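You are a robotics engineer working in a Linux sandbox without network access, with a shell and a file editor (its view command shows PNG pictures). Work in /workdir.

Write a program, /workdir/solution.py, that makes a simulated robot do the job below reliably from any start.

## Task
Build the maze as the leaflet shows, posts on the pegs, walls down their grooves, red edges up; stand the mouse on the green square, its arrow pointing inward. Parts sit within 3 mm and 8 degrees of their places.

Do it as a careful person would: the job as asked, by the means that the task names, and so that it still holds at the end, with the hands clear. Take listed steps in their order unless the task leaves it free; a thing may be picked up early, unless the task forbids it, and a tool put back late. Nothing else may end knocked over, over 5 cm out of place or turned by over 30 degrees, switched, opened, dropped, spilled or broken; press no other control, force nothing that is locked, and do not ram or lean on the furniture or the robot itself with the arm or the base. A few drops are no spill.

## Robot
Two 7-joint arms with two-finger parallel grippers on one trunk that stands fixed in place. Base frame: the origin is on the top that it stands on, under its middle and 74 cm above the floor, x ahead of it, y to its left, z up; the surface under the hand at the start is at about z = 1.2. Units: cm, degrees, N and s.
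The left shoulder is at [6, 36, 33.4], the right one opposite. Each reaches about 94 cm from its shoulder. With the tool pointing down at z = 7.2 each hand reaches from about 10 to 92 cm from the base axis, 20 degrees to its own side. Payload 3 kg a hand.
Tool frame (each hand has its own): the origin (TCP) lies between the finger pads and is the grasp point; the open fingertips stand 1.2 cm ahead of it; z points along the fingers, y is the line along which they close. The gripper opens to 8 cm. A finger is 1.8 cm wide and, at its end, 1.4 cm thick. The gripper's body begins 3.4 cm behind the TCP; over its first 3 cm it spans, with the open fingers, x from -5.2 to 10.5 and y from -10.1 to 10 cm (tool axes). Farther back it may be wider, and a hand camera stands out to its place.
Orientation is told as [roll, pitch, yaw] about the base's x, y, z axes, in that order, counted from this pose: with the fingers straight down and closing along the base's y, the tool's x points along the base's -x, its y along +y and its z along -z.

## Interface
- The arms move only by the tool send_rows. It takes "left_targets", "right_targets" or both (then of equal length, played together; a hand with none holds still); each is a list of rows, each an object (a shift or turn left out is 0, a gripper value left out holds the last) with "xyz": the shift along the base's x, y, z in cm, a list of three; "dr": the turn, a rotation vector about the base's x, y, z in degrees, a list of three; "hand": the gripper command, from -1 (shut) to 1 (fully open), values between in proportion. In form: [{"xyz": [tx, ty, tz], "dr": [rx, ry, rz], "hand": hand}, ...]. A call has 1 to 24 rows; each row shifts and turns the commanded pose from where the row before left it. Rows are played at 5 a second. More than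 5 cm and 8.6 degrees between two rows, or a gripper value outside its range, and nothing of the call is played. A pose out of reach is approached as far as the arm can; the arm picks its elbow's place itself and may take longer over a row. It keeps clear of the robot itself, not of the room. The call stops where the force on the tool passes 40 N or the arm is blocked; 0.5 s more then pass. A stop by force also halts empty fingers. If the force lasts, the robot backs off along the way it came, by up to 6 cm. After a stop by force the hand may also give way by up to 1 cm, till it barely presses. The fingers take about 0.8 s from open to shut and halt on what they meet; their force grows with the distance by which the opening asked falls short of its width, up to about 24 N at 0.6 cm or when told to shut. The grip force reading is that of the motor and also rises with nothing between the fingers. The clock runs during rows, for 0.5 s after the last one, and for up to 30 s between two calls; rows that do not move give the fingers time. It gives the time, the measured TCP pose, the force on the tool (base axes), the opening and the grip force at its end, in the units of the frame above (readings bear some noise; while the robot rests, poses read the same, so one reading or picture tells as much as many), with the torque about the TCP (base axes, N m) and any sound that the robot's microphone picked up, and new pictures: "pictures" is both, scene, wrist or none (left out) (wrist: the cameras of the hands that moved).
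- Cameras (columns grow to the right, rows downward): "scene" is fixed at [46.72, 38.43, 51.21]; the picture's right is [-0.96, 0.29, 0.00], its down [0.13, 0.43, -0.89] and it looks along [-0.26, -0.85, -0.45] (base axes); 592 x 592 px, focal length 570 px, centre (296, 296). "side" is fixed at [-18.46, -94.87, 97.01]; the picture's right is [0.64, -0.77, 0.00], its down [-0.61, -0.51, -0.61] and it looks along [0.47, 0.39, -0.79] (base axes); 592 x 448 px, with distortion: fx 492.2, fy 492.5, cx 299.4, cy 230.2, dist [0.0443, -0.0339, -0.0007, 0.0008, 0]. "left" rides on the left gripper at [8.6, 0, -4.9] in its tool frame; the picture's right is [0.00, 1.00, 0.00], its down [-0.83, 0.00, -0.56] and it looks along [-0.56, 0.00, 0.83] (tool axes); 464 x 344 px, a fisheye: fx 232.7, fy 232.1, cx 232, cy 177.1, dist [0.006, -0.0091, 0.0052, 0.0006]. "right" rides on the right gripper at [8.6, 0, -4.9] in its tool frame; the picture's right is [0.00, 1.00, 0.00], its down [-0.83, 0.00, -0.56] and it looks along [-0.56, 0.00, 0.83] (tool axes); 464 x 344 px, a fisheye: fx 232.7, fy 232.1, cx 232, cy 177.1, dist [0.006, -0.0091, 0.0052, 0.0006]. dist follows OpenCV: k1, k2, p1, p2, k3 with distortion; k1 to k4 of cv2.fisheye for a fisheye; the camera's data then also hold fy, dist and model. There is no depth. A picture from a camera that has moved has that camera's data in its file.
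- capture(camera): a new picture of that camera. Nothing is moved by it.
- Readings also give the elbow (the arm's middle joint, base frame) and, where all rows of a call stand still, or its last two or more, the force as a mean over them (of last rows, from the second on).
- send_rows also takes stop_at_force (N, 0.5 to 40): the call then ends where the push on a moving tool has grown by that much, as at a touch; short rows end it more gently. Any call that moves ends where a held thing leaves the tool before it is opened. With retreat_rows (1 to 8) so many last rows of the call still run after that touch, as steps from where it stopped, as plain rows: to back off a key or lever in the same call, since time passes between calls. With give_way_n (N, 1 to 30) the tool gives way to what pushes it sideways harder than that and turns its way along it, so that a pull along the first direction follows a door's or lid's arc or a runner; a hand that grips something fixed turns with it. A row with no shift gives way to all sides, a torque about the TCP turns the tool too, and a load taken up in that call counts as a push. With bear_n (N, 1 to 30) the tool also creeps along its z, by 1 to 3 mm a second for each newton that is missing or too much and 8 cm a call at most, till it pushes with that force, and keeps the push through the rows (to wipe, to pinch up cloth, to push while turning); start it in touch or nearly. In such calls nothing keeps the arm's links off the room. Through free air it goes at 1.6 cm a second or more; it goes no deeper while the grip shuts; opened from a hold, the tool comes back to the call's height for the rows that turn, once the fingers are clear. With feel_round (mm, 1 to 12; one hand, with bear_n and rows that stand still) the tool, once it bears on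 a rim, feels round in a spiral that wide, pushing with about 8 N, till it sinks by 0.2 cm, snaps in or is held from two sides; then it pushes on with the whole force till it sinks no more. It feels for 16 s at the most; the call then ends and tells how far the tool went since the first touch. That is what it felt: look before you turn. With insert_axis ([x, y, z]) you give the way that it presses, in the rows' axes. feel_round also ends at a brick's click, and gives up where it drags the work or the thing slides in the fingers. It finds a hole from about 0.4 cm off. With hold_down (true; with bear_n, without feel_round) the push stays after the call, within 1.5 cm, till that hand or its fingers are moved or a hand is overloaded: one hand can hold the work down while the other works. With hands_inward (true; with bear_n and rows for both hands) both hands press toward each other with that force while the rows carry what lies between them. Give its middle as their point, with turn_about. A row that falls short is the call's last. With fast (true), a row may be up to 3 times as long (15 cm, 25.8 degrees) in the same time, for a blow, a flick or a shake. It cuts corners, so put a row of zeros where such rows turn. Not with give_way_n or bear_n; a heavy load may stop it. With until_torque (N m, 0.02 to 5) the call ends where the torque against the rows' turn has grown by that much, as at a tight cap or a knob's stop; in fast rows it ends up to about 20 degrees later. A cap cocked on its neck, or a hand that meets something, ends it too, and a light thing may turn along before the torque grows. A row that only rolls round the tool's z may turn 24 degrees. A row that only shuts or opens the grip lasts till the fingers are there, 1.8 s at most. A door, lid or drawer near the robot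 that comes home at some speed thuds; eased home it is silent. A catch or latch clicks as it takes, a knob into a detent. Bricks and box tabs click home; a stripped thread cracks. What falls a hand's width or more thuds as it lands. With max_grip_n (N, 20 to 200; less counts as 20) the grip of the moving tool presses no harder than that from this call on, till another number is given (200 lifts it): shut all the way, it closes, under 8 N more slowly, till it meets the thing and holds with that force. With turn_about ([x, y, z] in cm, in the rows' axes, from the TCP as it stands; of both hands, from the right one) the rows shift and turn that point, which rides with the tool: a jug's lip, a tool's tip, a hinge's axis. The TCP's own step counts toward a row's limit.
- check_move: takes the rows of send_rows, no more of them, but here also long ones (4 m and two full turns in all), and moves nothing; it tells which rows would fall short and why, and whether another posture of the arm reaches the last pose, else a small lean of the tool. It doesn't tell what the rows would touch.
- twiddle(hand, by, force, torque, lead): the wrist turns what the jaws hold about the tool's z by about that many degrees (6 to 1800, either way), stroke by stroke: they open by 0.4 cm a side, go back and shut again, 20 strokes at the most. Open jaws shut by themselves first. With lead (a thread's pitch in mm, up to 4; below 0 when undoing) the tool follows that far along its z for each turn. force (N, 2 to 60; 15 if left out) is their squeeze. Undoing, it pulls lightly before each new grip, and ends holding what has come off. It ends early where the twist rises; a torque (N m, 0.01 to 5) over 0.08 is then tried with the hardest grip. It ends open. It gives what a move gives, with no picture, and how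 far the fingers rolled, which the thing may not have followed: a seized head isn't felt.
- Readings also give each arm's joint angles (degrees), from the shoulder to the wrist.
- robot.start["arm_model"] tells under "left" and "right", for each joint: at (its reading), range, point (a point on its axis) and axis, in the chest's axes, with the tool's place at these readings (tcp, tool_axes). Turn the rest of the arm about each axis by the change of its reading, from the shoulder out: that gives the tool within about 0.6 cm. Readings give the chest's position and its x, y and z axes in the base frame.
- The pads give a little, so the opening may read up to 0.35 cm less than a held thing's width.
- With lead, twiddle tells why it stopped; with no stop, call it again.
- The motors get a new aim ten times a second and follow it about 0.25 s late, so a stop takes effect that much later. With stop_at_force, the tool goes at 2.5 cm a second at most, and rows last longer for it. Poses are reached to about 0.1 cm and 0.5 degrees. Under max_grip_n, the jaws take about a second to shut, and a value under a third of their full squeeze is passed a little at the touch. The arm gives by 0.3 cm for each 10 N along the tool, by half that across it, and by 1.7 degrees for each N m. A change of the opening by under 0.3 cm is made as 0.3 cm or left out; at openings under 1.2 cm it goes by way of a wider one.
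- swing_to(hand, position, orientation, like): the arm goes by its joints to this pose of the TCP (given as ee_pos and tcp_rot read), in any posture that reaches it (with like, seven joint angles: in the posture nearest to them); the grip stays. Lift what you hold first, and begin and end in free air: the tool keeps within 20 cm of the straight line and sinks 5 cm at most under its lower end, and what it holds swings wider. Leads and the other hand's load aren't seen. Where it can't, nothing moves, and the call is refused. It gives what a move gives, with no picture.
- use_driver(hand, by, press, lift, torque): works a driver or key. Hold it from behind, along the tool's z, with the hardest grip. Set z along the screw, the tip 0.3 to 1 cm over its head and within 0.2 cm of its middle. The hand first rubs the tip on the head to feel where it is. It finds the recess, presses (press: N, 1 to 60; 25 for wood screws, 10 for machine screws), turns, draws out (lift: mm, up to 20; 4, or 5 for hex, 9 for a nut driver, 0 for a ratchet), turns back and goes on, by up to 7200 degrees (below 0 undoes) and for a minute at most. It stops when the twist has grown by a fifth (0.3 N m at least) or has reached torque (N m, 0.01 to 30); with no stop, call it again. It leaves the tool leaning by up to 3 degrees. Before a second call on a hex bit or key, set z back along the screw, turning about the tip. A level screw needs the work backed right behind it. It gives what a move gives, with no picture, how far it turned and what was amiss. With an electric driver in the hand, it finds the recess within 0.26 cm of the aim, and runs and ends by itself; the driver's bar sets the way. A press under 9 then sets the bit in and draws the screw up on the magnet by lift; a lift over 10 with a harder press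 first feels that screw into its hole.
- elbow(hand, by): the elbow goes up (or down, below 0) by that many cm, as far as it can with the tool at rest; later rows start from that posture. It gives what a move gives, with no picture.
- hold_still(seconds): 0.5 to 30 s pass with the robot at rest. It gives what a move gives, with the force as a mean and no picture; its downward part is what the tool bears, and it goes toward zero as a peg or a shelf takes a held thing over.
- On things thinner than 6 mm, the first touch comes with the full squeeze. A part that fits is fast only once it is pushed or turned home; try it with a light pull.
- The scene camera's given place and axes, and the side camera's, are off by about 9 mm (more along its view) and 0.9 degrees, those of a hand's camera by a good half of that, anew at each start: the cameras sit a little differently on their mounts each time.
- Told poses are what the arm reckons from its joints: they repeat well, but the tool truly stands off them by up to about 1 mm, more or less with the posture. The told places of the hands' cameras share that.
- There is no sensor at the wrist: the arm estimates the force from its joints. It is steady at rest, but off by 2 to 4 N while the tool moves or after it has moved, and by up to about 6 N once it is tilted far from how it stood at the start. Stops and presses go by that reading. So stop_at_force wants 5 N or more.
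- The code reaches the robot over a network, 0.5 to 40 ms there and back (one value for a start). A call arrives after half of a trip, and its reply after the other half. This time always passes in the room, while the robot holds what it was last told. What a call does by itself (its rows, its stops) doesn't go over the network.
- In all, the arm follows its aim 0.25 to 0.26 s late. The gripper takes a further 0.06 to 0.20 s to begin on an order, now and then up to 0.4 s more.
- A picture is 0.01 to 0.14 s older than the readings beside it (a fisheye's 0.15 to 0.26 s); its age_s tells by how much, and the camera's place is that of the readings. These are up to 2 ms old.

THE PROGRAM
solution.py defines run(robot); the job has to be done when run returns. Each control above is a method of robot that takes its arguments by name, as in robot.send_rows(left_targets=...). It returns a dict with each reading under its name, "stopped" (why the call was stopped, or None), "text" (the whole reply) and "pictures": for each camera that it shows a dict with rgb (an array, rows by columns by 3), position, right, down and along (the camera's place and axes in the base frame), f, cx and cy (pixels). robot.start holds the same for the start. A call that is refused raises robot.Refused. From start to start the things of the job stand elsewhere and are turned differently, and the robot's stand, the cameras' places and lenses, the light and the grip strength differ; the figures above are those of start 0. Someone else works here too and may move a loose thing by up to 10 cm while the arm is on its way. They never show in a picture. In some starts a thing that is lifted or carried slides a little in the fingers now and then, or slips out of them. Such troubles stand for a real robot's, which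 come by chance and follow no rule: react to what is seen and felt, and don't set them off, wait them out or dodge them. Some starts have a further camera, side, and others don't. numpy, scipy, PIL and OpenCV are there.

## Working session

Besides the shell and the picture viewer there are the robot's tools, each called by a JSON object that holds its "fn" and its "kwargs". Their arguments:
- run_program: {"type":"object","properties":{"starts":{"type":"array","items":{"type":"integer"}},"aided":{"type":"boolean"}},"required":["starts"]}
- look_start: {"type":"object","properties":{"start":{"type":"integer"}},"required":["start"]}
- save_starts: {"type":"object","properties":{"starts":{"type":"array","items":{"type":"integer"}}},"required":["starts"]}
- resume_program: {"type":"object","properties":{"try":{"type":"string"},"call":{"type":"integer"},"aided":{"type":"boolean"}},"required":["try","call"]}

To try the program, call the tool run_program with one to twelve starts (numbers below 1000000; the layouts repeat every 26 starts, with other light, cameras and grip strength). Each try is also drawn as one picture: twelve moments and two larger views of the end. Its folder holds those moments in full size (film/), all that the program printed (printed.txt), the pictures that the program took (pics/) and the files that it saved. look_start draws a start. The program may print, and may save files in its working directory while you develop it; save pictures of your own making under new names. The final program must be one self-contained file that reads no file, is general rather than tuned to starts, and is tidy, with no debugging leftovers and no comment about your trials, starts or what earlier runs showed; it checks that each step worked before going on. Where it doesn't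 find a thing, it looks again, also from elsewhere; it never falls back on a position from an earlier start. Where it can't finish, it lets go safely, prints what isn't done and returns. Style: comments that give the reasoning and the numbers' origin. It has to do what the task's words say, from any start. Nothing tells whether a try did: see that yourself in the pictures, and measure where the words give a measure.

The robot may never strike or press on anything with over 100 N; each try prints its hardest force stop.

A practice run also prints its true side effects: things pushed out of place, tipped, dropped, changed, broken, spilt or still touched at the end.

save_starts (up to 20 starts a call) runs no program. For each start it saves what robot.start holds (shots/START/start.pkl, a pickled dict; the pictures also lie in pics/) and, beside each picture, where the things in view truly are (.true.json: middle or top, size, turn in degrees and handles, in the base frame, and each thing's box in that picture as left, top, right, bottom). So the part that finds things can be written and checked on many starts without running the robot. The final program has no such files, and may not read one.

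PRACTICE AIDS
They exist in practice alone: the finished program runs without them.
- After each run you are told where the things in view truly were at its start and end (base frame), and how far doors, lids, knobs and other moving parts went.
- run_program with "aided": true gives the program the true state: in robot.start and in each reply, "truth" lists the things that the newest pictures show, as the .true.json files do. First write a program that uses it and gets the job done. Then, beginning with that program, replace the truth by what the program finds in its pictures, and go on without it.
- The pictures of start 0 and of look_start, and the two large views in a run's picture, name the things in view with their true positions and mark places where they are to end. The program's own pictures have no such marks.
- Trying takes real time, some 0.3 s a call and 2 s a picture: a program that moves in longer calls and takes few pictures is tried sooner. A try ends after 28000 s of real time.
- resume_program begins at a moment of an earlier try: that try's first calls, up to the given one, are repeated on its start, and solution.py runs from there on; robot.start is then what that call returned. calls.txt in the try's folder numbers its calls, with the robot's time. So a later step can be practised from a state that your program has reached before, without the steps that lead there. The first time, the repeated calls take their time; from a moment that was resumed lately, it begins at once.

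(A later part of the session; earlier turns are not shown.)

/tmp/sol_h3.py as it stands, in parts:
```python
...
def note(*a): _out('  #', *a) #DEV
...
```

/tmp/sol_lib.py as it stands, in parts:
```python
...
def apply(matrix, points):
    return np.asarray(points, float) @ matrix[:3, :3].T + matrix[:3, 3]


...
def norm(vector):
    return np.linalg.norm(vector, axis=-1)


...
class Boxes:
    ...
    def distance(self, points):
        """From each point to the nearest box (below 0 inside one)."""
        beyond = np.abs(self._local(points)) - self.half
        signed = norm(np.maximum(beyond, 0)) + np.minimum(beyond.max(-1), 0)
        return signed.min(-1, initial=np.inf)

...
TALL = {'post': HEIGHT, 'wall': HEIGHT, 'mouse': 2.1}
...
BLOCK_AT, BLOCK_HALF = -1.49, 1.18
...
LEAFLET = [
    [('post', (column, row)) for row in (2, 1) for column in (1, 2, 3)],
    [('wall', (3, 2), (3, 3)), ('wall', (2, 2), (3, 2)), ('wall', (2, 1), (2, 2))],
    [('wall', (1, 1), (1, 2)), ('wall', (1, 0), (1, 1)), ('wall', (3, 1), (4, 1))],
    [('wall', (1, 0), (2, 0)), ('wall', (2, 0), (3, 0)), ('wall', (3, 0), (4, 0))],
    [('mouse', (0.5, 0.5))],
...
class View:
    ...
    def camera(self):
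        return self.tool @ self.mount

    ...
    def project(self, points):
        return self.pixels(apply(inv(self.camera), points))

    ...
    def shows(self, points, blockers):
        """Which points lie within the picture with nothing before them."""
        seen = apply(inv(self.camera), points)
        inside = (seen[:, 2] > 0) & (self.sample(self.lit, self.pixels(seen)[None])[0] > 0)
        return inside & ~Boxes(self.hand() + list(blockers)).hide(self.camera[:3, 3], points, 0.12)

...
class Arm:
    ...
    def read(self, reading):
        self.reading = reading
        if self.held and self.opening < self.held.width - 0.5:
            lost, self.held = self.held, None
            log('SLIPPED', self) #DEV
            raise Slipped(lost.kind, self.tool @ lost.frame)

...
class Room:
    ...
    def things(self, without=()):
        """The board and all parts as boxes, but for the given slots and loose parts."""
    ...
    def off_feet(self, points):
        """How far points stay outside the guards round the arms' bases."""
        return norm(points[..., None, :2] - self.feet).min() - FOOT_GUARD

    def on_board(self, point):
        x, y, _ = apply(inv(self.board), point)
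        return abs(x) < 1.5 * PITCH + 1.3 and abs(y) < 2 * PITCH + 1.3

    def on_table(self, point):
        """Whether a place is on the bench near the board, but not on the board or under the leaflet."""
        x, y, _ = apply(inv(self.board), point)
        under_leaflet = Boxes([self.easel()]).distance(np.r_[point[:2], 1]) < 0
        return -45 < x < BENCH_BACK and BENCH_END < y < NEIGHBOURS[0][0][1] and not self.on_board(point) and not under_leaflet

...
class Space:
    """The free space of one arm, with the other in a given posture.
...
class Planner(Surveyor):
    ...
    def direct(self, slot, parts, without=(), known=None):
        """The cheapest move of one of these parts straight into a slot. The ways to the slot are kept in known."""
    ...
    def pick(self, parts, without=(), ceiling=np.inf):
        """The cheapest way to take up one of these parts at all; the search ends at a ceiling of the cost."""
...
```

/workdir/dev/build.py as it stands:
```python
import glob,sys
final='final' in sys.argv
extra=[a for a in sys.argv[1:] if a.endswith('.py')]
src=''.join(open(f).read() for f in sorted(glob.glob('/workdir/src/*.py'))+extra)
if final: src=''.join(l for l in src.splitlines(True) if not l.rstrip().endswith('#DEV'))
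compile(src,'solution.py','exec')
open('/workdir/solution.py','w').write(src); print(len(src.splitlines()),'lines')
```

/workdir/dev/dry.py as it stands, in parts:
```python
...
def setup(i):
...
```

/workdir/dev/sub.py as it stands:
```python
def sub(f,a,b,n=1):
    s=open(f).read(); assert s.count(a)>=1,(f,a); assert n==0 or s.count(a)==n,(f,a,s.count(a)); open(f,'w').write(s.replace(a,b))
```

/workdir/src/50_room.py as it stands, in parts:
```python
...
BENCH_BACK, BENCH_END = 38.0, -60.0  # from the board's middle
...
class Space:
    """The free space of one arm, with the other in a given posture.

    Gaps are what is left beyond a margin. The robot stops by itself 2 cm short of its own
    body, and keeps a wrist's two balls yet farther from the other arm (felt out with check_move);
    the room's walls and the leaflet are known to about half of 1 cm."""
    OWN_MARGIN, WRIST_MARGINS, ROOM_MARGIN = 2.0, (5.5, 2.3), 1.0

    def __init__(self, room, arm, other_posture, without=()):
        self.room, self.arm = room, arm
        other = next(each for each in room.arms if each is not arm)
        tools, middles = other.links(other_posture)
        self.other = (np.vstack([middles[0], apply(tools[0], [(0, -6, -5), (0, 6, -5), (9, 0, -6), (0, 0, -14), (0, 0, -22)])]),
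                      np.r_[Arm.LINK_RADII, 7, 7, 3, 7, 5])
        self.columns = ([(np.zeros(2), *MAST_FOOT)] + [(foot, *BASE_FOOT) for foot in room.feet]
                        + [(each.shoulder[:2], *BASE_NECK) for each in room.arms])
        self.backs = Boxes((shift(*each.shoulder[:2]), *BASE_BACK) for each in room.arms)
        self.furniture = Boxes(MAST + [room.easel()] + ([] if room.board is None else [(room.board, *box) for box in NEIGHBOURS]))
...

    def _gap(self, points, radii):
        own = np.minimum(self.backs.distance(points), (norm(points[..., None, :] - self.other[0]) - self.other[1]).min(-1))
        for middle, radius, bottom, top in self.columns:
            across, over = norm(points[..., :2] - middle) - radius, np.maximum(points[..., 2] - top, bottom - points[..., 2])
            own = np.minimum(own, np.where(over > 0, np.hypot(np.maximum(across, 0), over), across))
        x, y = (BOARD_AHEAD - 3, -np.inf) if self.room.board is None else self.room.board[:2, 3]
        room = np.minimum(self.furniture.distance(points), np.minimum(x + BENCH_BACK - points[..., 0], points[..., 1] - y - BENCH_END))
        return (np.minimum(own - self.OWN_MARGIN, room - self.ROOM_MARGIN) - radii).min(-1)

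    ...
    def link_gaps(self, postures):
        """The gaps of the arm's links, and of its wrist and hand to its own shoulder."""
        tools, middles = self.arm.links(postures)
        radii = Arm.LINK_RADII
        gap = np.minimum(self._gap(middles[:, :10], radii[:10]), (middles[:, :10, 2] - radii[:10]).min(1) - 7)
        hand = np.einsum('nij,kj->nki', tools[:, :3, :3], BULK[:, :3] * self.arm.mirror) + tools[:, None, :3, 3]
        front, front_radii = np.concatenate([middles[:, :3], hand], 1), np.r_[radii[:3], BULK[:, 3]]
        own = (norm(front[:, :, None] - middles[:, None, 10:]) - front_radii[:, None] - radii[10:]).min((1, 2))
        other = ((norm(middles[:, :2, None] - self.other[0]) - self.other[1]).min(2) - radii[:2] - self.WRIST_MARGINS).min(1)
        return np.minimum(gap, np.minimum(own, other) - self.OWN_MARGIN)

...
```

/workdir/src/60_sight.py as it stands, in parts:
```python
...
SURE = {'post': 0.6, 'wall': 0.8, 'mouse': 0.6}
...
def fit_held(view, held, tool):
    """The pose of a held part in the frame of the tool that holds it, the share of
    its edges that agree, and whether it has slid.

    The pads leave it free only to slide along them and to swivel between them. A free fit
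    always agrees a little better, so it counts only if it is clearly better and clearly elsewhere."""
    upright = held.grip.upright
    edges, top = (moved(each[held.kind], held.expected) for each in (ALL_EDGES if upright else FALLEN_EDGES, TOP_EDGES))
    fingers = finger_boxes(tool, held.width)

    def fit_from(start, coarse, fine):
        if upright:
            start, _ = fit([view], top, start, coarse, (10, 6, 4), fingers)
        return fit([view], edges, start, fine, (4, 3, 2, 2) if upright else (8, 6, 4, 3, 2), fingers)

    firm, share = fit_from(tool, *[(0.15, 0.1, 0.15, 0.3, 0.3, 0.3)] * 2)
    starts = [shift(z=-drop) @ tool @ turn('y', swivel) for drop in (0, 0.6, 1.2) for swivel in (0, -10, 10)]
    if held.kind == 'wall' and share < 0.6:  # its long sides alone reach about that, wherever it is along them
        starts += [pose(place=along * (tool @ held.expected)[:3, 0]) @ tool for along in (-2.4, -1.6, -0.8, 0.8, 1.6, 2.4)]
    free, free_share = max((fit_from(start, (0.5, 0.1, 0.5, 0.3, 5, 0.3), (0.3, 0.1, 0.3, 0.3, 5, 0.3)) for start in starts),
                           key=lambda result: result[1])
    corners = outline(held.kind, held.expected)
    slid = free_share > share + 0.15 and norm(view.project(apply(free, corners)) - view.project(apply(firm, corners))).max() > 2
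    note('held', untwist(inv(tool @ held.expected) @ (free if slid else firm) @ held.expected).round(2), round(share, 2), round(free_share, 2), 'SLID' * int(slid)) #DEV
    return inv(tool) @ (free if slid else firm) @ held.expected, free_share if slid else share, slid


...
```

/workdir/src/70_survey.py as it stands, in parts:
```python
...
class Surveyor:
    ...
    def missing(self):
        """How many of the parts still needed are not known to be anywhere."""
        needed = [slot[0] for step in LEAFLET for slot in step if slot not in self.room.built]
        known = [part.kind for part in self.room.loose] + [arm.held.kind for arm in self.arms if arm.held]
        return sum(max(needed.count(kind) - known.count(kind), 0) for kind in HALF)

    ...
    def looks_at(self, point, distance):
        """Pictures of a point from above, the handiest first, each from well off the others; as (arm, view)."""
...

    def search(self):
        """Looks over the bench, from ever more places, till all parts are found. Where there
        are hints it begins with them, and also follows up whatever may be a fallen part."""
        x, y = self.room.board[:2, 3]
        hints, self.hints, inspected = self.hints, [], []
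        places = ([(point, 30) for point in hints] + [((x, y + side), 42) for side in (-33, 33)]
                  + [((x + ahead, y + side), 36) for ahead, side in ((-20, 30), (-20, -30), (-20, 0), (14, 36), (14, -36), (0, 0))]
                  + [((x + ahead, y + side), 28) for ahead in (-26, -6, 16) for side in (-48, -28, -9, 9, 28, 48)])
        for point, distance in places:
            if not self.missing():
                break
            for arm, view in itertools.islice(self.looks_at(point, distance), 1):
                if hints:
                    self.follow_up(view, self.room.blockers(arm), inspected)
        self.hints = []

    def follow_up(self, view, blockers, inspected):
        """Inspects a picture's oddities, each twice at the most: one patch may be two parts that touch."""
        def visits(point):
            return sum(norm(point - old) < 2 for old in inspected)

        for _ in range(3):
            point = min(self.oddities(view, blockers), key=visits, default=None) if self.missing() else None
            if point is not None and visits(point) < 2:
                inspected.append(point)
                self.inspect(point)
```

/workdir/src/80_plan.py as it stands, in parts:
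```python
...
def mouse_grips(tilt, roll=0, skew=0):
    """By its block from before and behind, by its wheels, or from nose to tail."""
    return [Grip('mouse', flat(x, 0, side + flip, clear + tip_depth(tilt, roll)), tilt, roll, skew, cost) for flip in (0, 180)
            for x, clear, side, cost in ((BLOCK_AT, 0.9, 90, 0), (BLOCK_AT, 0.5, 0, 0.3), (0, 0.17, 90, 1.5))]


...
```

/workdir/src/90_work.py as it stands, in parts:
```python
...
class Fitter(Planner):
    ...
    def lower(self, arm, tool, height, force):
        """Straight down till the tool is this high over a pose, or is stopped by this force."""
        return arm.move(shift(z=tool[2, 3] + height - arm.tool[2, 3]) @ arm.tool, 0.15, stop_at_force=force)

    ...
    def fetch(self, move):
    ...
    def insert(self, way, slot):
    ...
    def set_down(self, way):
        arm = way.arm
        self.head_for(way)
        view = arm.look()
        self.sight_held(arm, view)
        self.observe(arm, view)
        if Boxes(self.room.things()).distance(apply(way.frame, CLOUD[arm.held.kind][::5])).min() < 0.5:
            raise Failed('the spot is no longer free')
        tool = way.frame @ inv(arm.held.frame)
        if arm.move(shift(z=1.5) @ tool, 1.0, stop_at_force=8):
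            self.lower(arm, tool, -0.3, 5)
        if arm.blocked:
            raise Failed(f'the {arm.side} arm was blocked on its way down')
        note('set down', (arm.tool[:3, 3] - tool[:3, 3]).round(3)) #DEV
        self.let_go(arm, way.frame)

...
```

```bash
cd /workdir && cp -r src /tmp/src_before_ctx && python - <<'EOF'
import sys; sys.path.insert(0,'dev')
from sub import sub
sub('src/80_plan.py', "((BLOCK_AT, 0.9, 90, 0),", "((BLOCK_AT, 1.05, 90, 0),")
sub('src/80_plan.py', '''    """By its block from before and behind, by its wheels, or from nose to tail."""''',
 '''    """By its block from before and behind, by its wheels, or from nose to tail. At the block the
    fingertips stay 0.35 cm over the chips, or they would drag the mouse along as they open."""''')
sub('src/50_room.py', "    def _gap(self, points, radii):", "    def _gap(self, points, radii, sway=0):")
sub('src/50_room.py', """        room = np.minimum(self.furniture.distance(points), np.minimum(x + BENCH_BACK - points[..., 0], points[..., 1] - y - BENCH_END))
""", """        walls = np.minimum(x + BENCH_BACK - points[..., 0], points[..., 1] - y - BENCH_END) - sway
        room = np.minimum(self.furniture.distance(points), walls)
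""")
sub('src/50_room.py', "self._gap(middles[:, :10], radii[:10]),", "self._gap(middles[:, :10], radii[:10], self.SWAY),")
sub('src/50_room.py', """    OWN_MARGIN, WRIST_MARGINS, ROOM_MARGIN = 2.0, (5.5, 2.3), 1.0
""", """    OWN_MARGIN, WRIST_MARGINS, ROOM_MARGIN = 2.0, (5.5, 2.3), 1.0
    # On a straight move the arm picks its elbow's place itself, up to 3 cm off the planned one; from wrist to upper arm:
    SWAY = np.array([0, 0, 1, 1.5, 2, 3, 3, 3, 3, 2])
""")
EOF
cat dev/dry.py; cat dev/lib.py | head -60; grep -n "held\|SLID" runs/035*/log.txt | grep SLID | cut -c1-170
```

```text
import sys; sys.path.insert(0,'dev')
from feas import *
LEAF={}
try: LEAF=eval(open('dev/leaf.txt').read())
except Exception: pass
def setup(i):
    P=world(i); room=P.room
    last=[P.arms[0]]; P.last=last; P.handicap=lambda arm: 0.3*(arm is not last[0])
    for arm in P.arms: arm.reading=dict(arm.reading); arm.reading[arm.side+'_joint angles']=list(room.parked(arm))
    if i in LEAF: room.leaflet=room.board@flat(*LEAF[i])
    else:
        ys=[(inv(room.board)@p.frame)[1,3] for p in room.loose if (inv(room.board)@p.frame)[0,3]>17]
        room.leaflet=room.board@shift(18,min([0]+[y-25 for y in ys if y>0])+max([0]+[y+25 for y in ys if y<0]))
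    return P
if __name__=='__main__':
  for i in map(int,sys.argv[1:]):
    P=setup(i); room=P.room; t0=time.time(); n=0
    try:
      for step in LEAFLET:
        for slot in P.order(step):
            for k in range(5):
                c=next((m for m in P.moves(slot) if m.part),None)
                if c is None: raise Failed('none')
                n+=1; arm=P.last[0]=c.fetch.arm
                room.loose.remove(c.part); to=None
                if c.grip is None:
                    print(i,slot,'PUSH' if c.beside else 'DRAG',arm.side,c.part.kind,c.part.frame[:2,3].round(1),c.stroke.round(1),untwist(c.fetch.end@DOWN).round(1),'%.1f'%c.cost,flush=True)
                    room.loose.append(Loose(c.part.kind,pose(place=c.stroke*(1-0.7*c.beside/norm(c.stroke)))@c.part.frame)); continue
                if not c.bring:
                    arm.held=Held(c.grip,c.grip.width,c.grip.holding); to=P.staging(arm,np.eye(4),slot); arm.held=None
                    room.loose.append(Loose(c.part.kind,to.frame))
                if c.cost>5.5 or not c.bring or slot[0]=="mouse" and c.cost>1.6: print(i,slot,arm.side,c.part.kind,c.part.frame[:2,3].round(1),c.grip.name,'%.1f'%c.cost,'direct short %.1f'%c.bring.short if c.bring else 'relay %s'%to.frame[:2,3].round(),flush=True)
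                if c.bring: room.built.append(slot); break
            else: raise Failed('loop')
    except Failed as e: print(i,slot,'FAILED',e,[(p.kind,p.frame[:2,3].round(1)) for p in room.loose if p.kind==slot[0]])
    print(i,'carries',n,'cpu %.0f'%(time.time()-t0),flush=True)
import glob, pickle, numpy as np
from PIL import Image
def load(upto='99'):
    g={'log':lambda *a:None,'note':print,'keep':lambda *a:None,'dump':lambda *a:None}
    fs=[f for f in sorted(glob.glob('/workdir/src/*.py')) if f.split('/')[-1][:2]<=upto and 'dev' not in f.split('/')[-1]]
    src=''.join(open(f).read() for f in fs)
    open('/tmp/sol_lib.py','w').write(src)
    exec(compile(src,'/tmp/sol_lib.py','exec'),g)
    return g
def getview(G,f):
    d=pickle.load(open(f,'rb')); v=G['View'](d['pic'],d['tool'],d['mount'],d['opening']); v.d=d; return v
runs/035_start131/log.txt:88:  # held [ 0.18  0.13 -0.94  0.09  0.23 -0.01] 0.31 0.89 SLID
runs/035_start133/log.txt:632:  # held [-0.    0.25 -0.29  3.83  0.06  0.04] 0.58 0.84 SLID
runs/035_start153/log.txt:642:  # held [ 2.7  -0.15  0.22 -0.04 -0.46  0.05] 0.36 0.56 SLID
runs/035_start153/log.txt:650:  # held [-0.23 -0.03 -2.1  -0.01  9.18  0.01] 0.38 0.67 SLID
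runs/035_start155/log.txt:507:  # held [-0.1   0.16 -0.11 -0.01  3.22 -0.08] 0.61 0.9 SLID
```

```bash
cd /workdir && python - <<'EOF'
import sys; sys.path.insert(0,'dev')
from sub import sub
sub('src/80_plan.py', "fingertips stay 0.35 cm over the chips, or they would drag the mouse along as they open.", "fingertips stay 0.35 cm over the chips, so as to open clear of them.")
EOF
grep -n "SLID" runs/02[5-9]*/log.txt runs/03[0-4]*/log.txt | cut -c1-150 | head -60; sed -n 630,665p runs/035_start153/log.txt | cut -c1-220
```

```text
runs/027_start102/log.txt:189:  # held [ 0.04  0.01 -1.13 -0.03 -2.92  0.02] 0.12 0.97 SLID
runs/027_start78/log.txt:387:  # held [-0.12  0.15 -1.9   0.17 -0.9  -0.26] 0.19 0.7 SLID
runs/027_start78/log.txt:630:  # held [-0.17  0.36 -0.25 -5.4   0.01 -0.02] 0.25 0.85 SLID
runs/027_start83/log.txt:274:  # held [ 0.18  0.16 -1.7  -0.01 -0.68 -0.01] 0.21 0.74 SLID
runs/027_start83/log.txt:710:  # held [-0.27 -0.21  0.68  0.02  8.49 -0.01] 0.19 0.39 SLID
runs/027_start86/log.txt:239:  # held [-0.15  0.11 -0.85  0.06 -0.85 -0.03] 0.12 0.65 SLID
runs/027_start94/log.txt:390:  # held [ 8.300e-01  7.000e-02 -1.430e+00 -1.000e-02 -1.128e+01 -2.000e-02] 0.48 1.0 SLID
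runs/027_start96/log.txt:589:  # held [-0.11  0.45 -0.14  1.34 -0.03 -0.05] 0.69 0.85 SLID
runs/027_start97/log.txt:621:  # held [-0.44  0.06 -0.34  0.01  5.72  0.33] 0.75 0.93 SLID
runs/032_start81/log.txt:85:  # held [-0.01 -0.59 -1.26 -6.94  0.05  0.03] 0.11 0.79 SLID
runs/032_start81/log.txt:236:  # held [ 0.08 -0.41 -0.24 -2.09  0.04  0.02] 0.63 0.86 SLID
runs/032_start81/log.txt:342:  # held [ 0.5   0.09  0.48  0.02 -8.71  0.01] 0.09 0.38 SLID
runs/032_start81/log.txt:370:  # held [ 0.07 -0.58 -0.86 -1.92  0.02  0.01] 0.16 0.81 SLID
runs/032_start81/log.txt:739:  # held [-0.07  0.29 -0.11  4.06  0.09 -0.05] 0.4 0.6 SLID
runs/032_start81/log.txt:763:  # held [ 0.09 -0.4  -0.34 -6.01  0.03  0.06] 0.5 0.83 SLID
runs/034_start106/log.txt:325:  # held [ 0.11  0.1  -0.99 -0.08 -0.62  0.01] 0.37 1.0 SLID
runs/034_start106/log.txt:484:  # held [ 0.67  0.17 -1.25 -0.01 -8.96 -0.09] 0.22 0.94 SLID
runs/034_start106/log.txt:617:  # held [-0.01  0.08  0.01 -0.04 -0.02 -1.69] 0.26 0.47 SLID
runs/034_start106/log.txt:714:  # held [-0.4   0.23 -0.29 -0.05  7.67 -0.56] 0.62 0.85 SLID
runs/034_start106/log.txt:733:  # held [ 0.33  0.14 -0.82 -0.01 -5.24  0.06] 0.38 0.97 SLID
runs/034_start115/log.txt:308:  # held [-0.21  0.06 -0.78  0.02  1.79 -0.04] 0.16 0.83 SLID
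runs/034_start115/log.txt:651:  # held [-0.3   0.02 -0.08 -0.08  0.14  0.02] 0.52 0.93 SLID
runs/034_start121/log.txt:180:  # held [-0.01  0.08 -1.48 -0.01 -3.16 -0.  ] 0.05 0.9 SLID
runs/034_start121/log.txt:345:  # held [ 0.01  0.02 -0.8  -0.03  0.99  0.02] 0.34 1.0 SLID
runs/034_start123/log.txt:651:  # held [-0.1   0.04 -0.45 -0.02 -0.71  0.47] 0.56 0.87 SLID
runs/034_start146/log.txt:715:  # held [-0.22  0.06 -0.46  0.01 -0.14  0.37] 0.53 0.76 SLID
runs/034_start146/log.txt:723:  # held [ 0.08  0.05 -0.29 -0.02 -1.84 -0.07] 0.78 0.94 SLID
runs/034_start146/log.txt:773:  # held [ 0.07  0.06 -0.16  0.04 -1.4   0.43] 0.69 0.88 SLID
runs/034_start45/log.txt:747:  # held [  0.43   0.13  -2.34  -0.   -10.    -0.11] 0.17 0.85 SLID
  # view v073 cpu 58
  #   seen wall [ 8.35 21.09 -0.  ] 32.5 0.62
  # again [-0.03 -0.11 -0.   -0.    0.   -0.47] 0.62
    594.5 r rows [6.8, 20.23, 6.01] [0.0, -22.2, 72.6] F[-0.9, 2.3, 1.4] w4.96 g0.0 j[26, 53, 59, 126, -101, 40, 84] 
    596.5 r rows [6.78, 20.15, 2.86] [0.0, -22.2, 72.7] F[-2.4, 2.8, 0.7] w4.96 g0.0 j[29, 56, 56, 124, -106, 40, 87] 
    598.0 r rows [6.82, 20.11, 2.89] [0.3, -22.1, 72.9] F[-1.6, 1.5, 0.7] w0.96 g28.2 j[28, 56, 56, 125, -106, 39, 87] 
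    599.5 r rows [6.86, 20.08, 9.25] [0.1, -21.8, 73.0] F[-0.8, 2.6, -0.3] w0.96 g27.7 j[23, 49, 64, 128, -96, 40, 80] 
  # PUT AWAY right wall
    609.6 r swing(1) [30.35, 9.09, 14.88] [-17.4, 14.6, 122.5] F[-0.4, 1.7, 0.2] w0.96 g28.2 j[5, 22, 61, 134, -64, 46, -11] 
    613.5 r swing(0) [49.24, -23.85, 12.46] [10.8, -12.7, -172.7] F[-1.1, 4.6, 1.0] w0.96 g27.9 j[-33, 18, 50, 136, -29, 51, -149] 
    615.6 r swing(0) [46.08, -42.42, 9.28] [0.3, -22.1, 179.7] F[-1.8, 4.7, 0.4] w0.96 g28.0 j[-49, 18, 40, 139, -19, 51, -173] 
  # view v074 cpu 66
  # held [ 2.7  -0.15  0.22 -0.04 -0.46  0.05] 0.36 0.56 SLID
    620.6 r rows [48.86, -42.83, 4.19] [-0.3, -21.3, -179.7] F[-1.9, 3.2, 0.5] w0.96 g27.7 j[-45, 29, 34, 132, -27, 48, -169] 
    623.5 r rows [49.0, -42.99, 3.45] [0.0, -21.0, -179.7] F[-1.1, 4.4, -1.1] w0.96 g28.5 j[-40, 29, 30, 132, -26, 46, -170] STOP stopped in row 8 (right hand): the arm was blocked (forearm on something outside); the com
  # FAULT the right arm was blocked on its way down
    624.8 r rows [48.95, -42.98, 9.29] [0.0, -21.0, -179.7] F[-1.7, 4.2, 0.0] w0.96 g28.0 j[-44, 20, 35, 134, -19, 52, -175] 
  # PUT AWAY right wall
    633.0 r swing(0) [47.64, -39.46, 9.15] [-0.1, -21.5, -135.3] F[0.0, 2.2, -0.2] w0.96 g28.1 j[-40, 17, 38, 140, -36, 48, -197] 
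  # view v075 cpu 73
  # held [-0.23 -0.03 -2.1  -0.01  9.18  0.01] 0.38 0.67 SLID
    636.4 r rows [47.92, -39.21, 5.43] [-0.1, -30.8, -134.9] F[-1.0, 3.8, 1.3] w0.96 g28.4 j[-33, 27, 34, 133, -43, 58, -190] 
    639.3 r rows [47.99, -39.16, 3.66] [-0.1, -30.7, -134.9] F[-1.4, 2.3, 1.0] w0.96 g28.2 j[-32, 30, 32, 132, -45, 57, -188] 
  # set down [ 0.033  0.    -0.317]
    640.2 r rows [48.0, -39.16, 3.66] [-0.1, -30.7, -134.9] F[-1.4, 2.3, 1.1] w1.66 g0.1 j[-32, 30, 32, 132, -45, 57, -188] 
    641.5 r rows [47.92, -39.14, 9.2] [-0.1, -30.7, -134.9] F[-1.1, 2.7, -0.6] w1.66 g0.0 j[-34, 21, 37, 134, -38, 60, -194] 
  # PLAN ('wall', (2, 0), (3, 0)) right wall [ 44.3 -42.5   1.8] ([0.0, 0.0, 2.8], [0.0, 1.0, 0.0], 0, 0, 0) 0.49 direct short 0.0
    643.0 r rows [47.93, -39.12, 9.17] [-0.1, -30.7, -134.9] F[-1.1, 2.7, -0.7] w1.95 g0.0 j[-34, 21, 36, 134, -38, 60, -194] 
    647.1 r swing(0) [44.39, -42.52, 9.31] [0.1, -0.1, 44.7] F[-1.5, 4.0, 0.4] w1.95 g0.0 j[-29, 5, 18, 158, -5, 17, -51] 
  # view v076 cpu 74
  #   seen wall [ 46.6  -40.31  -0.  ] 45.4 1.0
  # again [-0.  0. -0.  0. -0.  0.] 1.0
  # FAULT the wall has been moved
  # PLAN ('wall', (2, 0), (3, 0)) right wall [ 46.6 -40.3   1.8] ([0.0, 0.0, 2.8], [0.0, 1.0, 0.0], 0, 0, 0) 0.86 direct short 0.0
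    649.5 r rows [44.39, -42.51, 9.3] [0.1, -0.1, 44.8] F[-1.4, 3.9, 0.4] w1.95 g0.0 j[-29, 5, 18, 158, -5, 17, -51] 
    654.2 r swing(0) [46.62, -40.32, 9.35] [-0.2, 0.1, -134.5] F[-1.2, 1.3, 0.1] w1.95 g0.1 j[34, 9, -36, 154, 16, 20, 117] 
```

```bash
cd /workdir && python - <<'EOF'
import sys; sys.path.insert(0,'dev')
from sub import sub
sub('src/60_sight.py', """    slid = free_share > share + 0.15 and norm(view.project(apply(free, corners)) - view.project(apply(firm, corners))).max() > 2
""", """    slid = (free_share > max(share + 0.15, (SURE[held.kind] - 0.1) * upright)
            and norm(view.project(apply(free, corners)) - view.project(apply(firm, corners))).max() > 2)
""")
sub('src/60_sight.py', """so it counts only if it is clearly better and clearly elsewhere.""", """so it counts only if it is good, clearly better and clearly elsewhere.""")
sub('src/90_work.py', "            self.lower(arm, tool, -0.3, 5)\n", "            self.lower(arm, tool, -1.2, 5)\n")
s=open('src/70_survey.py').read()
a=s.index("    def search(self):"); b=s.index("    def follow_up(")
s=s[:a]+'''    def search(self):
        """Looks over the bench till all parts are found: at the hints, to either side of the board, and then
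        wherever least has shown so far. Where there are hints, it also follows up what may be a fallen part."""
        room = self.room
        hints, self.hints, inspected = self.hints, [], []
        grid = apply(room.board, list(itertools.product(range(-32, 33, 4), range(-56, 57, 4), [TALL['mouse']])))
        grid = np.array([point for point in grid if (room.on_table(point) or room.on_board(point)) and room.off_feet(point) > 0])
        places = [(point, 30) for point in hints] + [(apply(room.board, side * Y), 42) for side in (-33, 33)]
        doubt = np.ones(len(grid))
        for point, distance in places + [(None, 36)] * 6 + [(None, 28)] * 20:
            if not self.missing():
                break
            if point is None:
                near = norm(grid[:, None] - grid) < distance / 3
                best = np.argmax(near @ doubt)
                point = grid[best]
                doubt[near[best]] *= 0.6  # or a place that cannot be seen would be chosen for ever
            for arm, view in itertools.islice(self.looks_at(point, distance), 1):
                # The nearer a place that shows, the less likely a part is overlooked there.
                blockers, ranges = room.blockers(arm), norm(grid - view.camera[:3, 3])
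                doubt *= np.where(view.shows(grid, blockers + room.things()), np.minimum(ranges / 60, 1) ** 3, 1)
                note('search', point.round(), distance, 'missing', self.missing(), 'doubt', doubt.sum().round(1)) #DEV
                if hints:
                    self.follow_up(view, blockers, inspected)
        self.hints = []

'''+s[b:]
open('src/70_survey.py','w').write(s)
EOF
export OMP_NUM_THREADS=1; (timeout 500 python dev/dry.py 6 9 11 > /tmp/dry1.txt 2>&1 &) ; timeout 500 python dev/dry.py 16 23 > /tmp/dry2.txt 2>&1; sleep 60; cut -c1-200 /tmp/dry1.txt /tmp/dry2.txt
```

```text
6 ('post', (2, 2)) right wall [ 7.3 15.3] ([0.0, 0.0, 2.8], [0.0, 1.0, 0.0], 0, 0, 0) 1.7 relay [ 40. -43.]
6 ('post', (2, 2)) left post [ 9.6 24.1] ([0.0, 0.0, 3.0], [0.0, 1.0, 0.0], 60, 0, 14) 4.2 relay [ 32. -31.]
6 carries 18 cpu 39
9 ('wall', (2, 0), (3, 0)) left wall [64.4 28.3] ([-1.8, 0.0, 2.8], [0.0, 1.0, 0.0], 0, 25, -6) 3.8 relay [44. 45.]
9 ('mouse', (0.5, 0.5)) left mouse [ 12.3 -18.3] ([-1.5, 0.0, 2.4], [-1.0, 0.0, 0.0], -10, 0, 0) 2.0 direct short 0.0
9 carries 17 cpu 33
11 ('post', (2, 2)) right post [ 16.9 -30.7] ([1.1, 0.0, 3.0], [0.0, 1.0, 0.0], 60, 0, 0) 3.3 relay [ 32. -39.]
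11 ('wall', (2, 0), (3, 0)) left wall [16.6 28.5] ([4.4, 0.0, 2.9], [0.0, 1.0, 0.0], 48, 0, 0) 4.9 relay [44. 45.]
11 carries 18 cpu 40
16 ('post', (2, 2)) left post [12.3 -3.7] ([0.0, 0.0, 2.9], [0.0, 1.0, 0.0], 48, 0, -10) 2.8 relay [32. 33.]
16 ('wall', (3, 0), (4, 0)) left wall [ 21.5 -29.4] ([3.0, 0.0, 2.8], [0.0, 1.0, 0.0], 24, 0, 0) 5.8 direct short 0.8
16 ('wall', (1, 0), (2, 0)) left wall [ 6.5 15.3] ([3.9, 0.0, 3.0], [0.0, 1.0, 0.0], 60, 0, 0) 6.7 direct short 2.0
16 ('wall', (2, 0), (3, 0)) DRAG left wall [16.8 35. ] [ 6.1 10.3  0. ] [17.7 37.   5.   0.3 60.  -0.5] 5.8
16 carries 18 cpu 105
23 ('post', (2, 2)) left post [10.3 -4.7] ([0.0, 0.0, 3.0], [0.0, 1.0, 0.0], 60, 0, -5) 2.5 relay [44. 45.]
23 ('wall', (2, 0), (3, 0)) right wall [ 8.4 21. ] ([-1.8, 0.0, 2.8], [0.0, 1.0, 0.0], -22, 0, 36) 4.2 relay [ 44. -43.]
23 ('mouse', (0.5, 0.5)) left mouse [ 11.4 -18.6] ([0.0, 0.0, 1.5], [-1.0, 0.0, 0.0], 12, 0, 0) 6.6 direct short 0.0
23 carries 18 cpu 41
```

```bash
cd /workdir && grep -h "PLAN ('mouse" runs/03[45]*/log.txt | cut -c1-160; for d in runs/03[45]*; do s=${d##*start}; echo -n "$s($((s%26))) "; done; echo; grep -n "PLAN ('mouse\|result ('mouse" runs/035_start153/log.txt runs/034_start127/log.txt | cut -c1-200
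```

```text
  # PLAN ('mouse', (0.5, 0.5)) right mouse [ 10.7 -61.8   1.1] ([-1.5, 0.0, 2.1], [-1.0, 0.0, 0.0], 0, 0, 0) 3.53 direct short 0.0
  # PLAN ('mouse', (0.5, 0.5)) right mouse [ 38.9 -62.    1. ] ([-1.5, 0.0, 2.3], [-1.0, 0.0, 0.0], 12, 0, 0) 1.66 direct short 0.0
  # PLAN ('mouse', (0.5, 0.5)) right mouse [ 45.1 -24.8   1.1] ([-1.5, 0.0, 2.1], [-1.0, 0.0, 0.0], 0, 0, 0) 0.82 direct short 0.0
  # PLAN ('mouse', (0.5, 0.5)) right mouse [ 41.5 -44.1   1.1] ([-1.5, 0.0, 2.1], [-1.0, 0.0, 0.0], 0, 0, 0) 0.86 direct short 0.0
  # PLAN ('mouse', (0.5, 0.5)) right mouse [ 15.7 -59.7   1.1] ([-1.5, 0.0, 2.2], [-1.0, 0.0, 0.0], -10, 0, 0) 4.0 direct short 0.0
  # PLAN ('mouse', (0.5, 0.5)) left mouse [ 34.2 -28.6   1.1] ([-1.5, 0.0, 2.1], [1.0, -0.0, 0.0], 0, 0, 0) 1.53 direct short 0.0
  # PLAN ('mouse', (0.5, 0.5)) right mouse [ 19.2 -60.2   1.1] ([-1.5, 0.0, 2.4], [-1.0, 0.0, 0.0], 24, 0, 0) 1.93 direct short 0.0
  # PLAN ('mouse', (0.5, 0.5)) right mouse [ 26.2 -77.2   1.1] ([0.0, 0.0, 1.5], [-1.0, 0.0, 0.0], -10, 0, 0) 5.79 direct short 0.0
  # PLAN ('mouse', (0.5, 0.5)) right mouse [ 12.6 -59.    1.1] ([-1.5, 0.0, 2.3], [-1.0, 0.0, 0.0], 12, 0, 0) 3.28 direct short 0.0
  # PLAN ('mouse', (0.5, 0.5)) left mouse [ 34.3 -28.6   1. ] ([-1.5, 0.0, 2.1], [1.0, -0.0, 0.0], 0, 0, 0) 1.57 direct short 0.0
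  # PLAN ('mouse', (0.5, 0.5)) right mouse [ 12.5 -59.    1.1] ([-1.5, 0.0, 2.3], [-1.0, 0.0, 0.0], 12, 0, 0) 3.31 direct short 0.0
  # PLAN ('mouse', (0.5, 0.5)) right mouse [  7.3 -73.2   1.1] ([0.0, 0.0, 1.5], [-1.0, 0.0, 0.0], -10, 0, 0) 5.86 direct short 0.0
  # PLAN ('mouse', (0.5, 0.5)) right mouse [ 40.2 -88.    1.1] ([-1.5, 0.0, 2.2], [1.0, -0.0, 0.0], -10, 0, 0) 2.49 direct short 0.0
  # PLAN ('mouse', (0.5, 0.5)) right mouse [ 21.4 -66.8   1.1] ([-1.5, 0.0, 2.2], [-1.0, 0.0, 0.0], -10, 0, 0) 2.58 direct short 0.0
  # PLAN ('mouse', (0.5, 0.5)) left mouse [ 26.9 -24.3   2.3] ([-1.5, 0.0, 2.1], [-1.0, 0.0, 0.0], 0, 0, 0) 0.26 direct short 0.0
  # PLAN ('mouse', (0.5, 0.5)) right mouse [ 57.9 -44.2   1.1] ([-1.5, 0.0, 2.4], [-1.0, 0.0, 0.0], 36, 0, 0) 2.19 relay
  # PLAN ('mouse', (0.5, 0.5)) right mouse [ 44.6 -62.5   1. ] ([-1.5, 0.0, 2.1], [-1.0, 0.0, 0.0], 0, 0, 0) 0.26 direct short 0.0
  # PLAN ('mouse', (0.5, 0.5)) right mouse [ 53.5 -57.4   1.1] ([-1.5, 0.0, 2.3], [-1.0, 0.0, 0.0], 12, 0, 0) 1.76 direct short 0.0
  # PLAN ('mouse', (0.5, 0.5)) left mouse [ 27.1 -14.2   2.2] ([-1.5, 0.0, 2.1], [1.0, -0.0, 0.0], 0, 0, 0) 0.78 direct short 0.0
  # PLAN ('mouse', (0.5, 0.5)) left mouse [ 12.4 -18.2   1.1] ([-1.5, 0.0, 2.2], [-1.0, 0.0, 0.0], -10, 0, 0) 1.91 direct short 0.0
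  # PLAN ('mouse', (0.5, 0.5)) right mouse [ 29.  -69.    1.1] ([-1.5, 0.0, 2.3], [-1.0, 0.0, 0.0], 12, 0, 0) 1.85 direct short 0.0
  # PLAN ('mouse', (0.5, 0.5)) right mouse [ 36.6 -66.2   1.1] ([-1.5, 0.0, 2.1], [-1.0, 0.0, 0.0], 0, 0, 0) 1.01 direct short 0.0
  # PLAN ('mouse', (0.5, 0.5)) right mouse [ 21.2 -79.2   1.1] ([-1.5, 0.0, 2.1], [-1.0, 0.0, 0.0], 0, 0, 0) 2.14 direct short 0.0
  # PLAN ('mouse', (0.5, 0.5)) right mouse [ 12.4 -74.5   1.1] ([-1.5, 0.0, 2.2], [-1.0, 0.0, 0.0], -10, 0, 0) 2.58 direct short 0.0
  # PLAN ('mouse', (0.5, 0.5)) right mouse [ 11.4 -18.5   1.1] ([-1.5, 0.0, 2.2], [1.0, -0.0, 0.0], -10, 0, 0) 3.57 direct short 0.0
  # PLAN ('mouse', (0.5, 0.5)) right mouse [ 34.4 -55.1   1.1] ([-1.5, 0.0, 2.1], [-1.0, 0.0, 0.0], 0, 0, 0) 0.8 direct short 0.0
  # PLAN ('mouse', (0.5, 0.5)) right mouse [27.3 -4.1  2.2] ([-1.5, 0.0, 2.1], [-1.0, 0.0, 0.0], 0, 0, 0) 0.29 direct short 0.0
106(2) 109(5) 110(6) 115(11) 118(14) 120(16) 121(17) 122(18) 123(19) 127(23) 146(16) 45(19) 130(0) 131(1) 133(3) 134(4) 137(7) 139(9) 142(12) 143(13) 145(15) 150(20) 153(23) 155(25) 
runs/035_start153/log.txt:694:  # PLAN ('mouse', (0.5, 0.5)) right mouse [ 11.4 -18.5   1.1] ([-1.5, 0.0, 2.2], [1.0, -0.0, 0.0], -10, 0, 0) 3.57 direct short 0.0
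runs/035_start153/log.txt:724:  # result ('mouse', (0.5, 0.5)) [ 0.01  0.09 -0.   -0.01 -0.    0.18] 0.82 True
```

```bash
cd /workdir && grep -n "result ('mouse" runs/034_start12[0-7]/log.txt runs/034_start45/log.txt | cut -c1-160; cat > /tmp/t23.py <<'EOF'
import sys; sys.path.insert(0,'dev')
from dry import *
P=setup(23); room=P.room
room.built=[s for st in LEAFLET[:-1] for s in st]
room.loose=[p for p in room.loose if p.kind=='mouse']
slot=LEAFLET[-1][0]
for sway in (1,0.66,0.33,0):
    Space.SWAY=np.array([0, 0, 1, 1.5, 2, 3, 3, 3, 3, 2])*sway
    c=P.direct(slot,room.loose)
    print(sway,c.fetch.arm.side,c.grip.name,round(c.cost,2),round(c.fetch.cost,2),round(c.bring.cost,2))
    c=P.pick(room.loose); print('  pick',c.fetch.arm.side,c.grip.name,round(c.cost,2))
EOF
OMP_NUM_THREADS=1 python /tmp/t23.py
```

```text
runs/034_start120/log.txt:804:  # result ('mouse', (0.5, 0.5)) [-0.09 -0.02 -0.   -0.01 -0.    0.06] 0.92 True
runs/034_start121/log.txt:748:  # result ('mouse', (0.5, 0.5)) [-0.01  0.09 -0.    0.   -0.    0.18] 0.97 True
runs/034_start122/log.txt:650:  # result ('mouse', (0.5, 0.5)) [-0.02 -0.12 -0.    0.01 -0.   -0.18] 0.82 True
runs/034_start123/log.txt:753:  # result ('mouse', (0.5, 0.5)) [-0.   -0.01  0.    0.01  0.    0.64] 0.9 True
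runs/034_start45/log.txt:874:  # result ('mouse', (0.5, 0.5)) [ 0.01 -0.12 -0.    0.   -0.   -0.31] 0.9 True
1 left ([0.0, 0.0, 1.5], [-1.0, 0.0, 0.0], 12, 0, 0) 6.57 1.87 2.49
  pick left ([-1.5, 0.0, 1.8], [-0.0, -1.0, 0.0], -10, 0, 0) 1.98
0.66 left ([0.0, 0.0, 1.5], [-1.0, 0.0, 0.0], 12, 0, 0) 6.57 1.87 2.49
  pick left ([-1.5, 0.0, 1.8], [-0.0, -1.0, 0.0], -10, 0, 0) 1.98
0.33 left ([0.0, 0.0, 1.5], [-1.0, 0.0, 0.0], 12, 0, 0) 6.57 1.87 2.49
  pick left ([-1.5, 0.0, 1.8], [-0.0, -1.0, 0.0], -10, 0, 0) 1.98
0 left ([0.0, 0.0, 1.5], [-1.0, 0.0, 0.0], 12, 0, 0) 6.57 1.87 2.49
  pick left ([-1.5, 0.0, 1.8], [-0.0, -1.0, 0.0], -10, 0, 0) 1.98
```

```bash
cd /workdir && python dev/build.py && python -m py_compile solution.py && wc -l solution.py
```

```text
2340 lines
2340 solution.py
```

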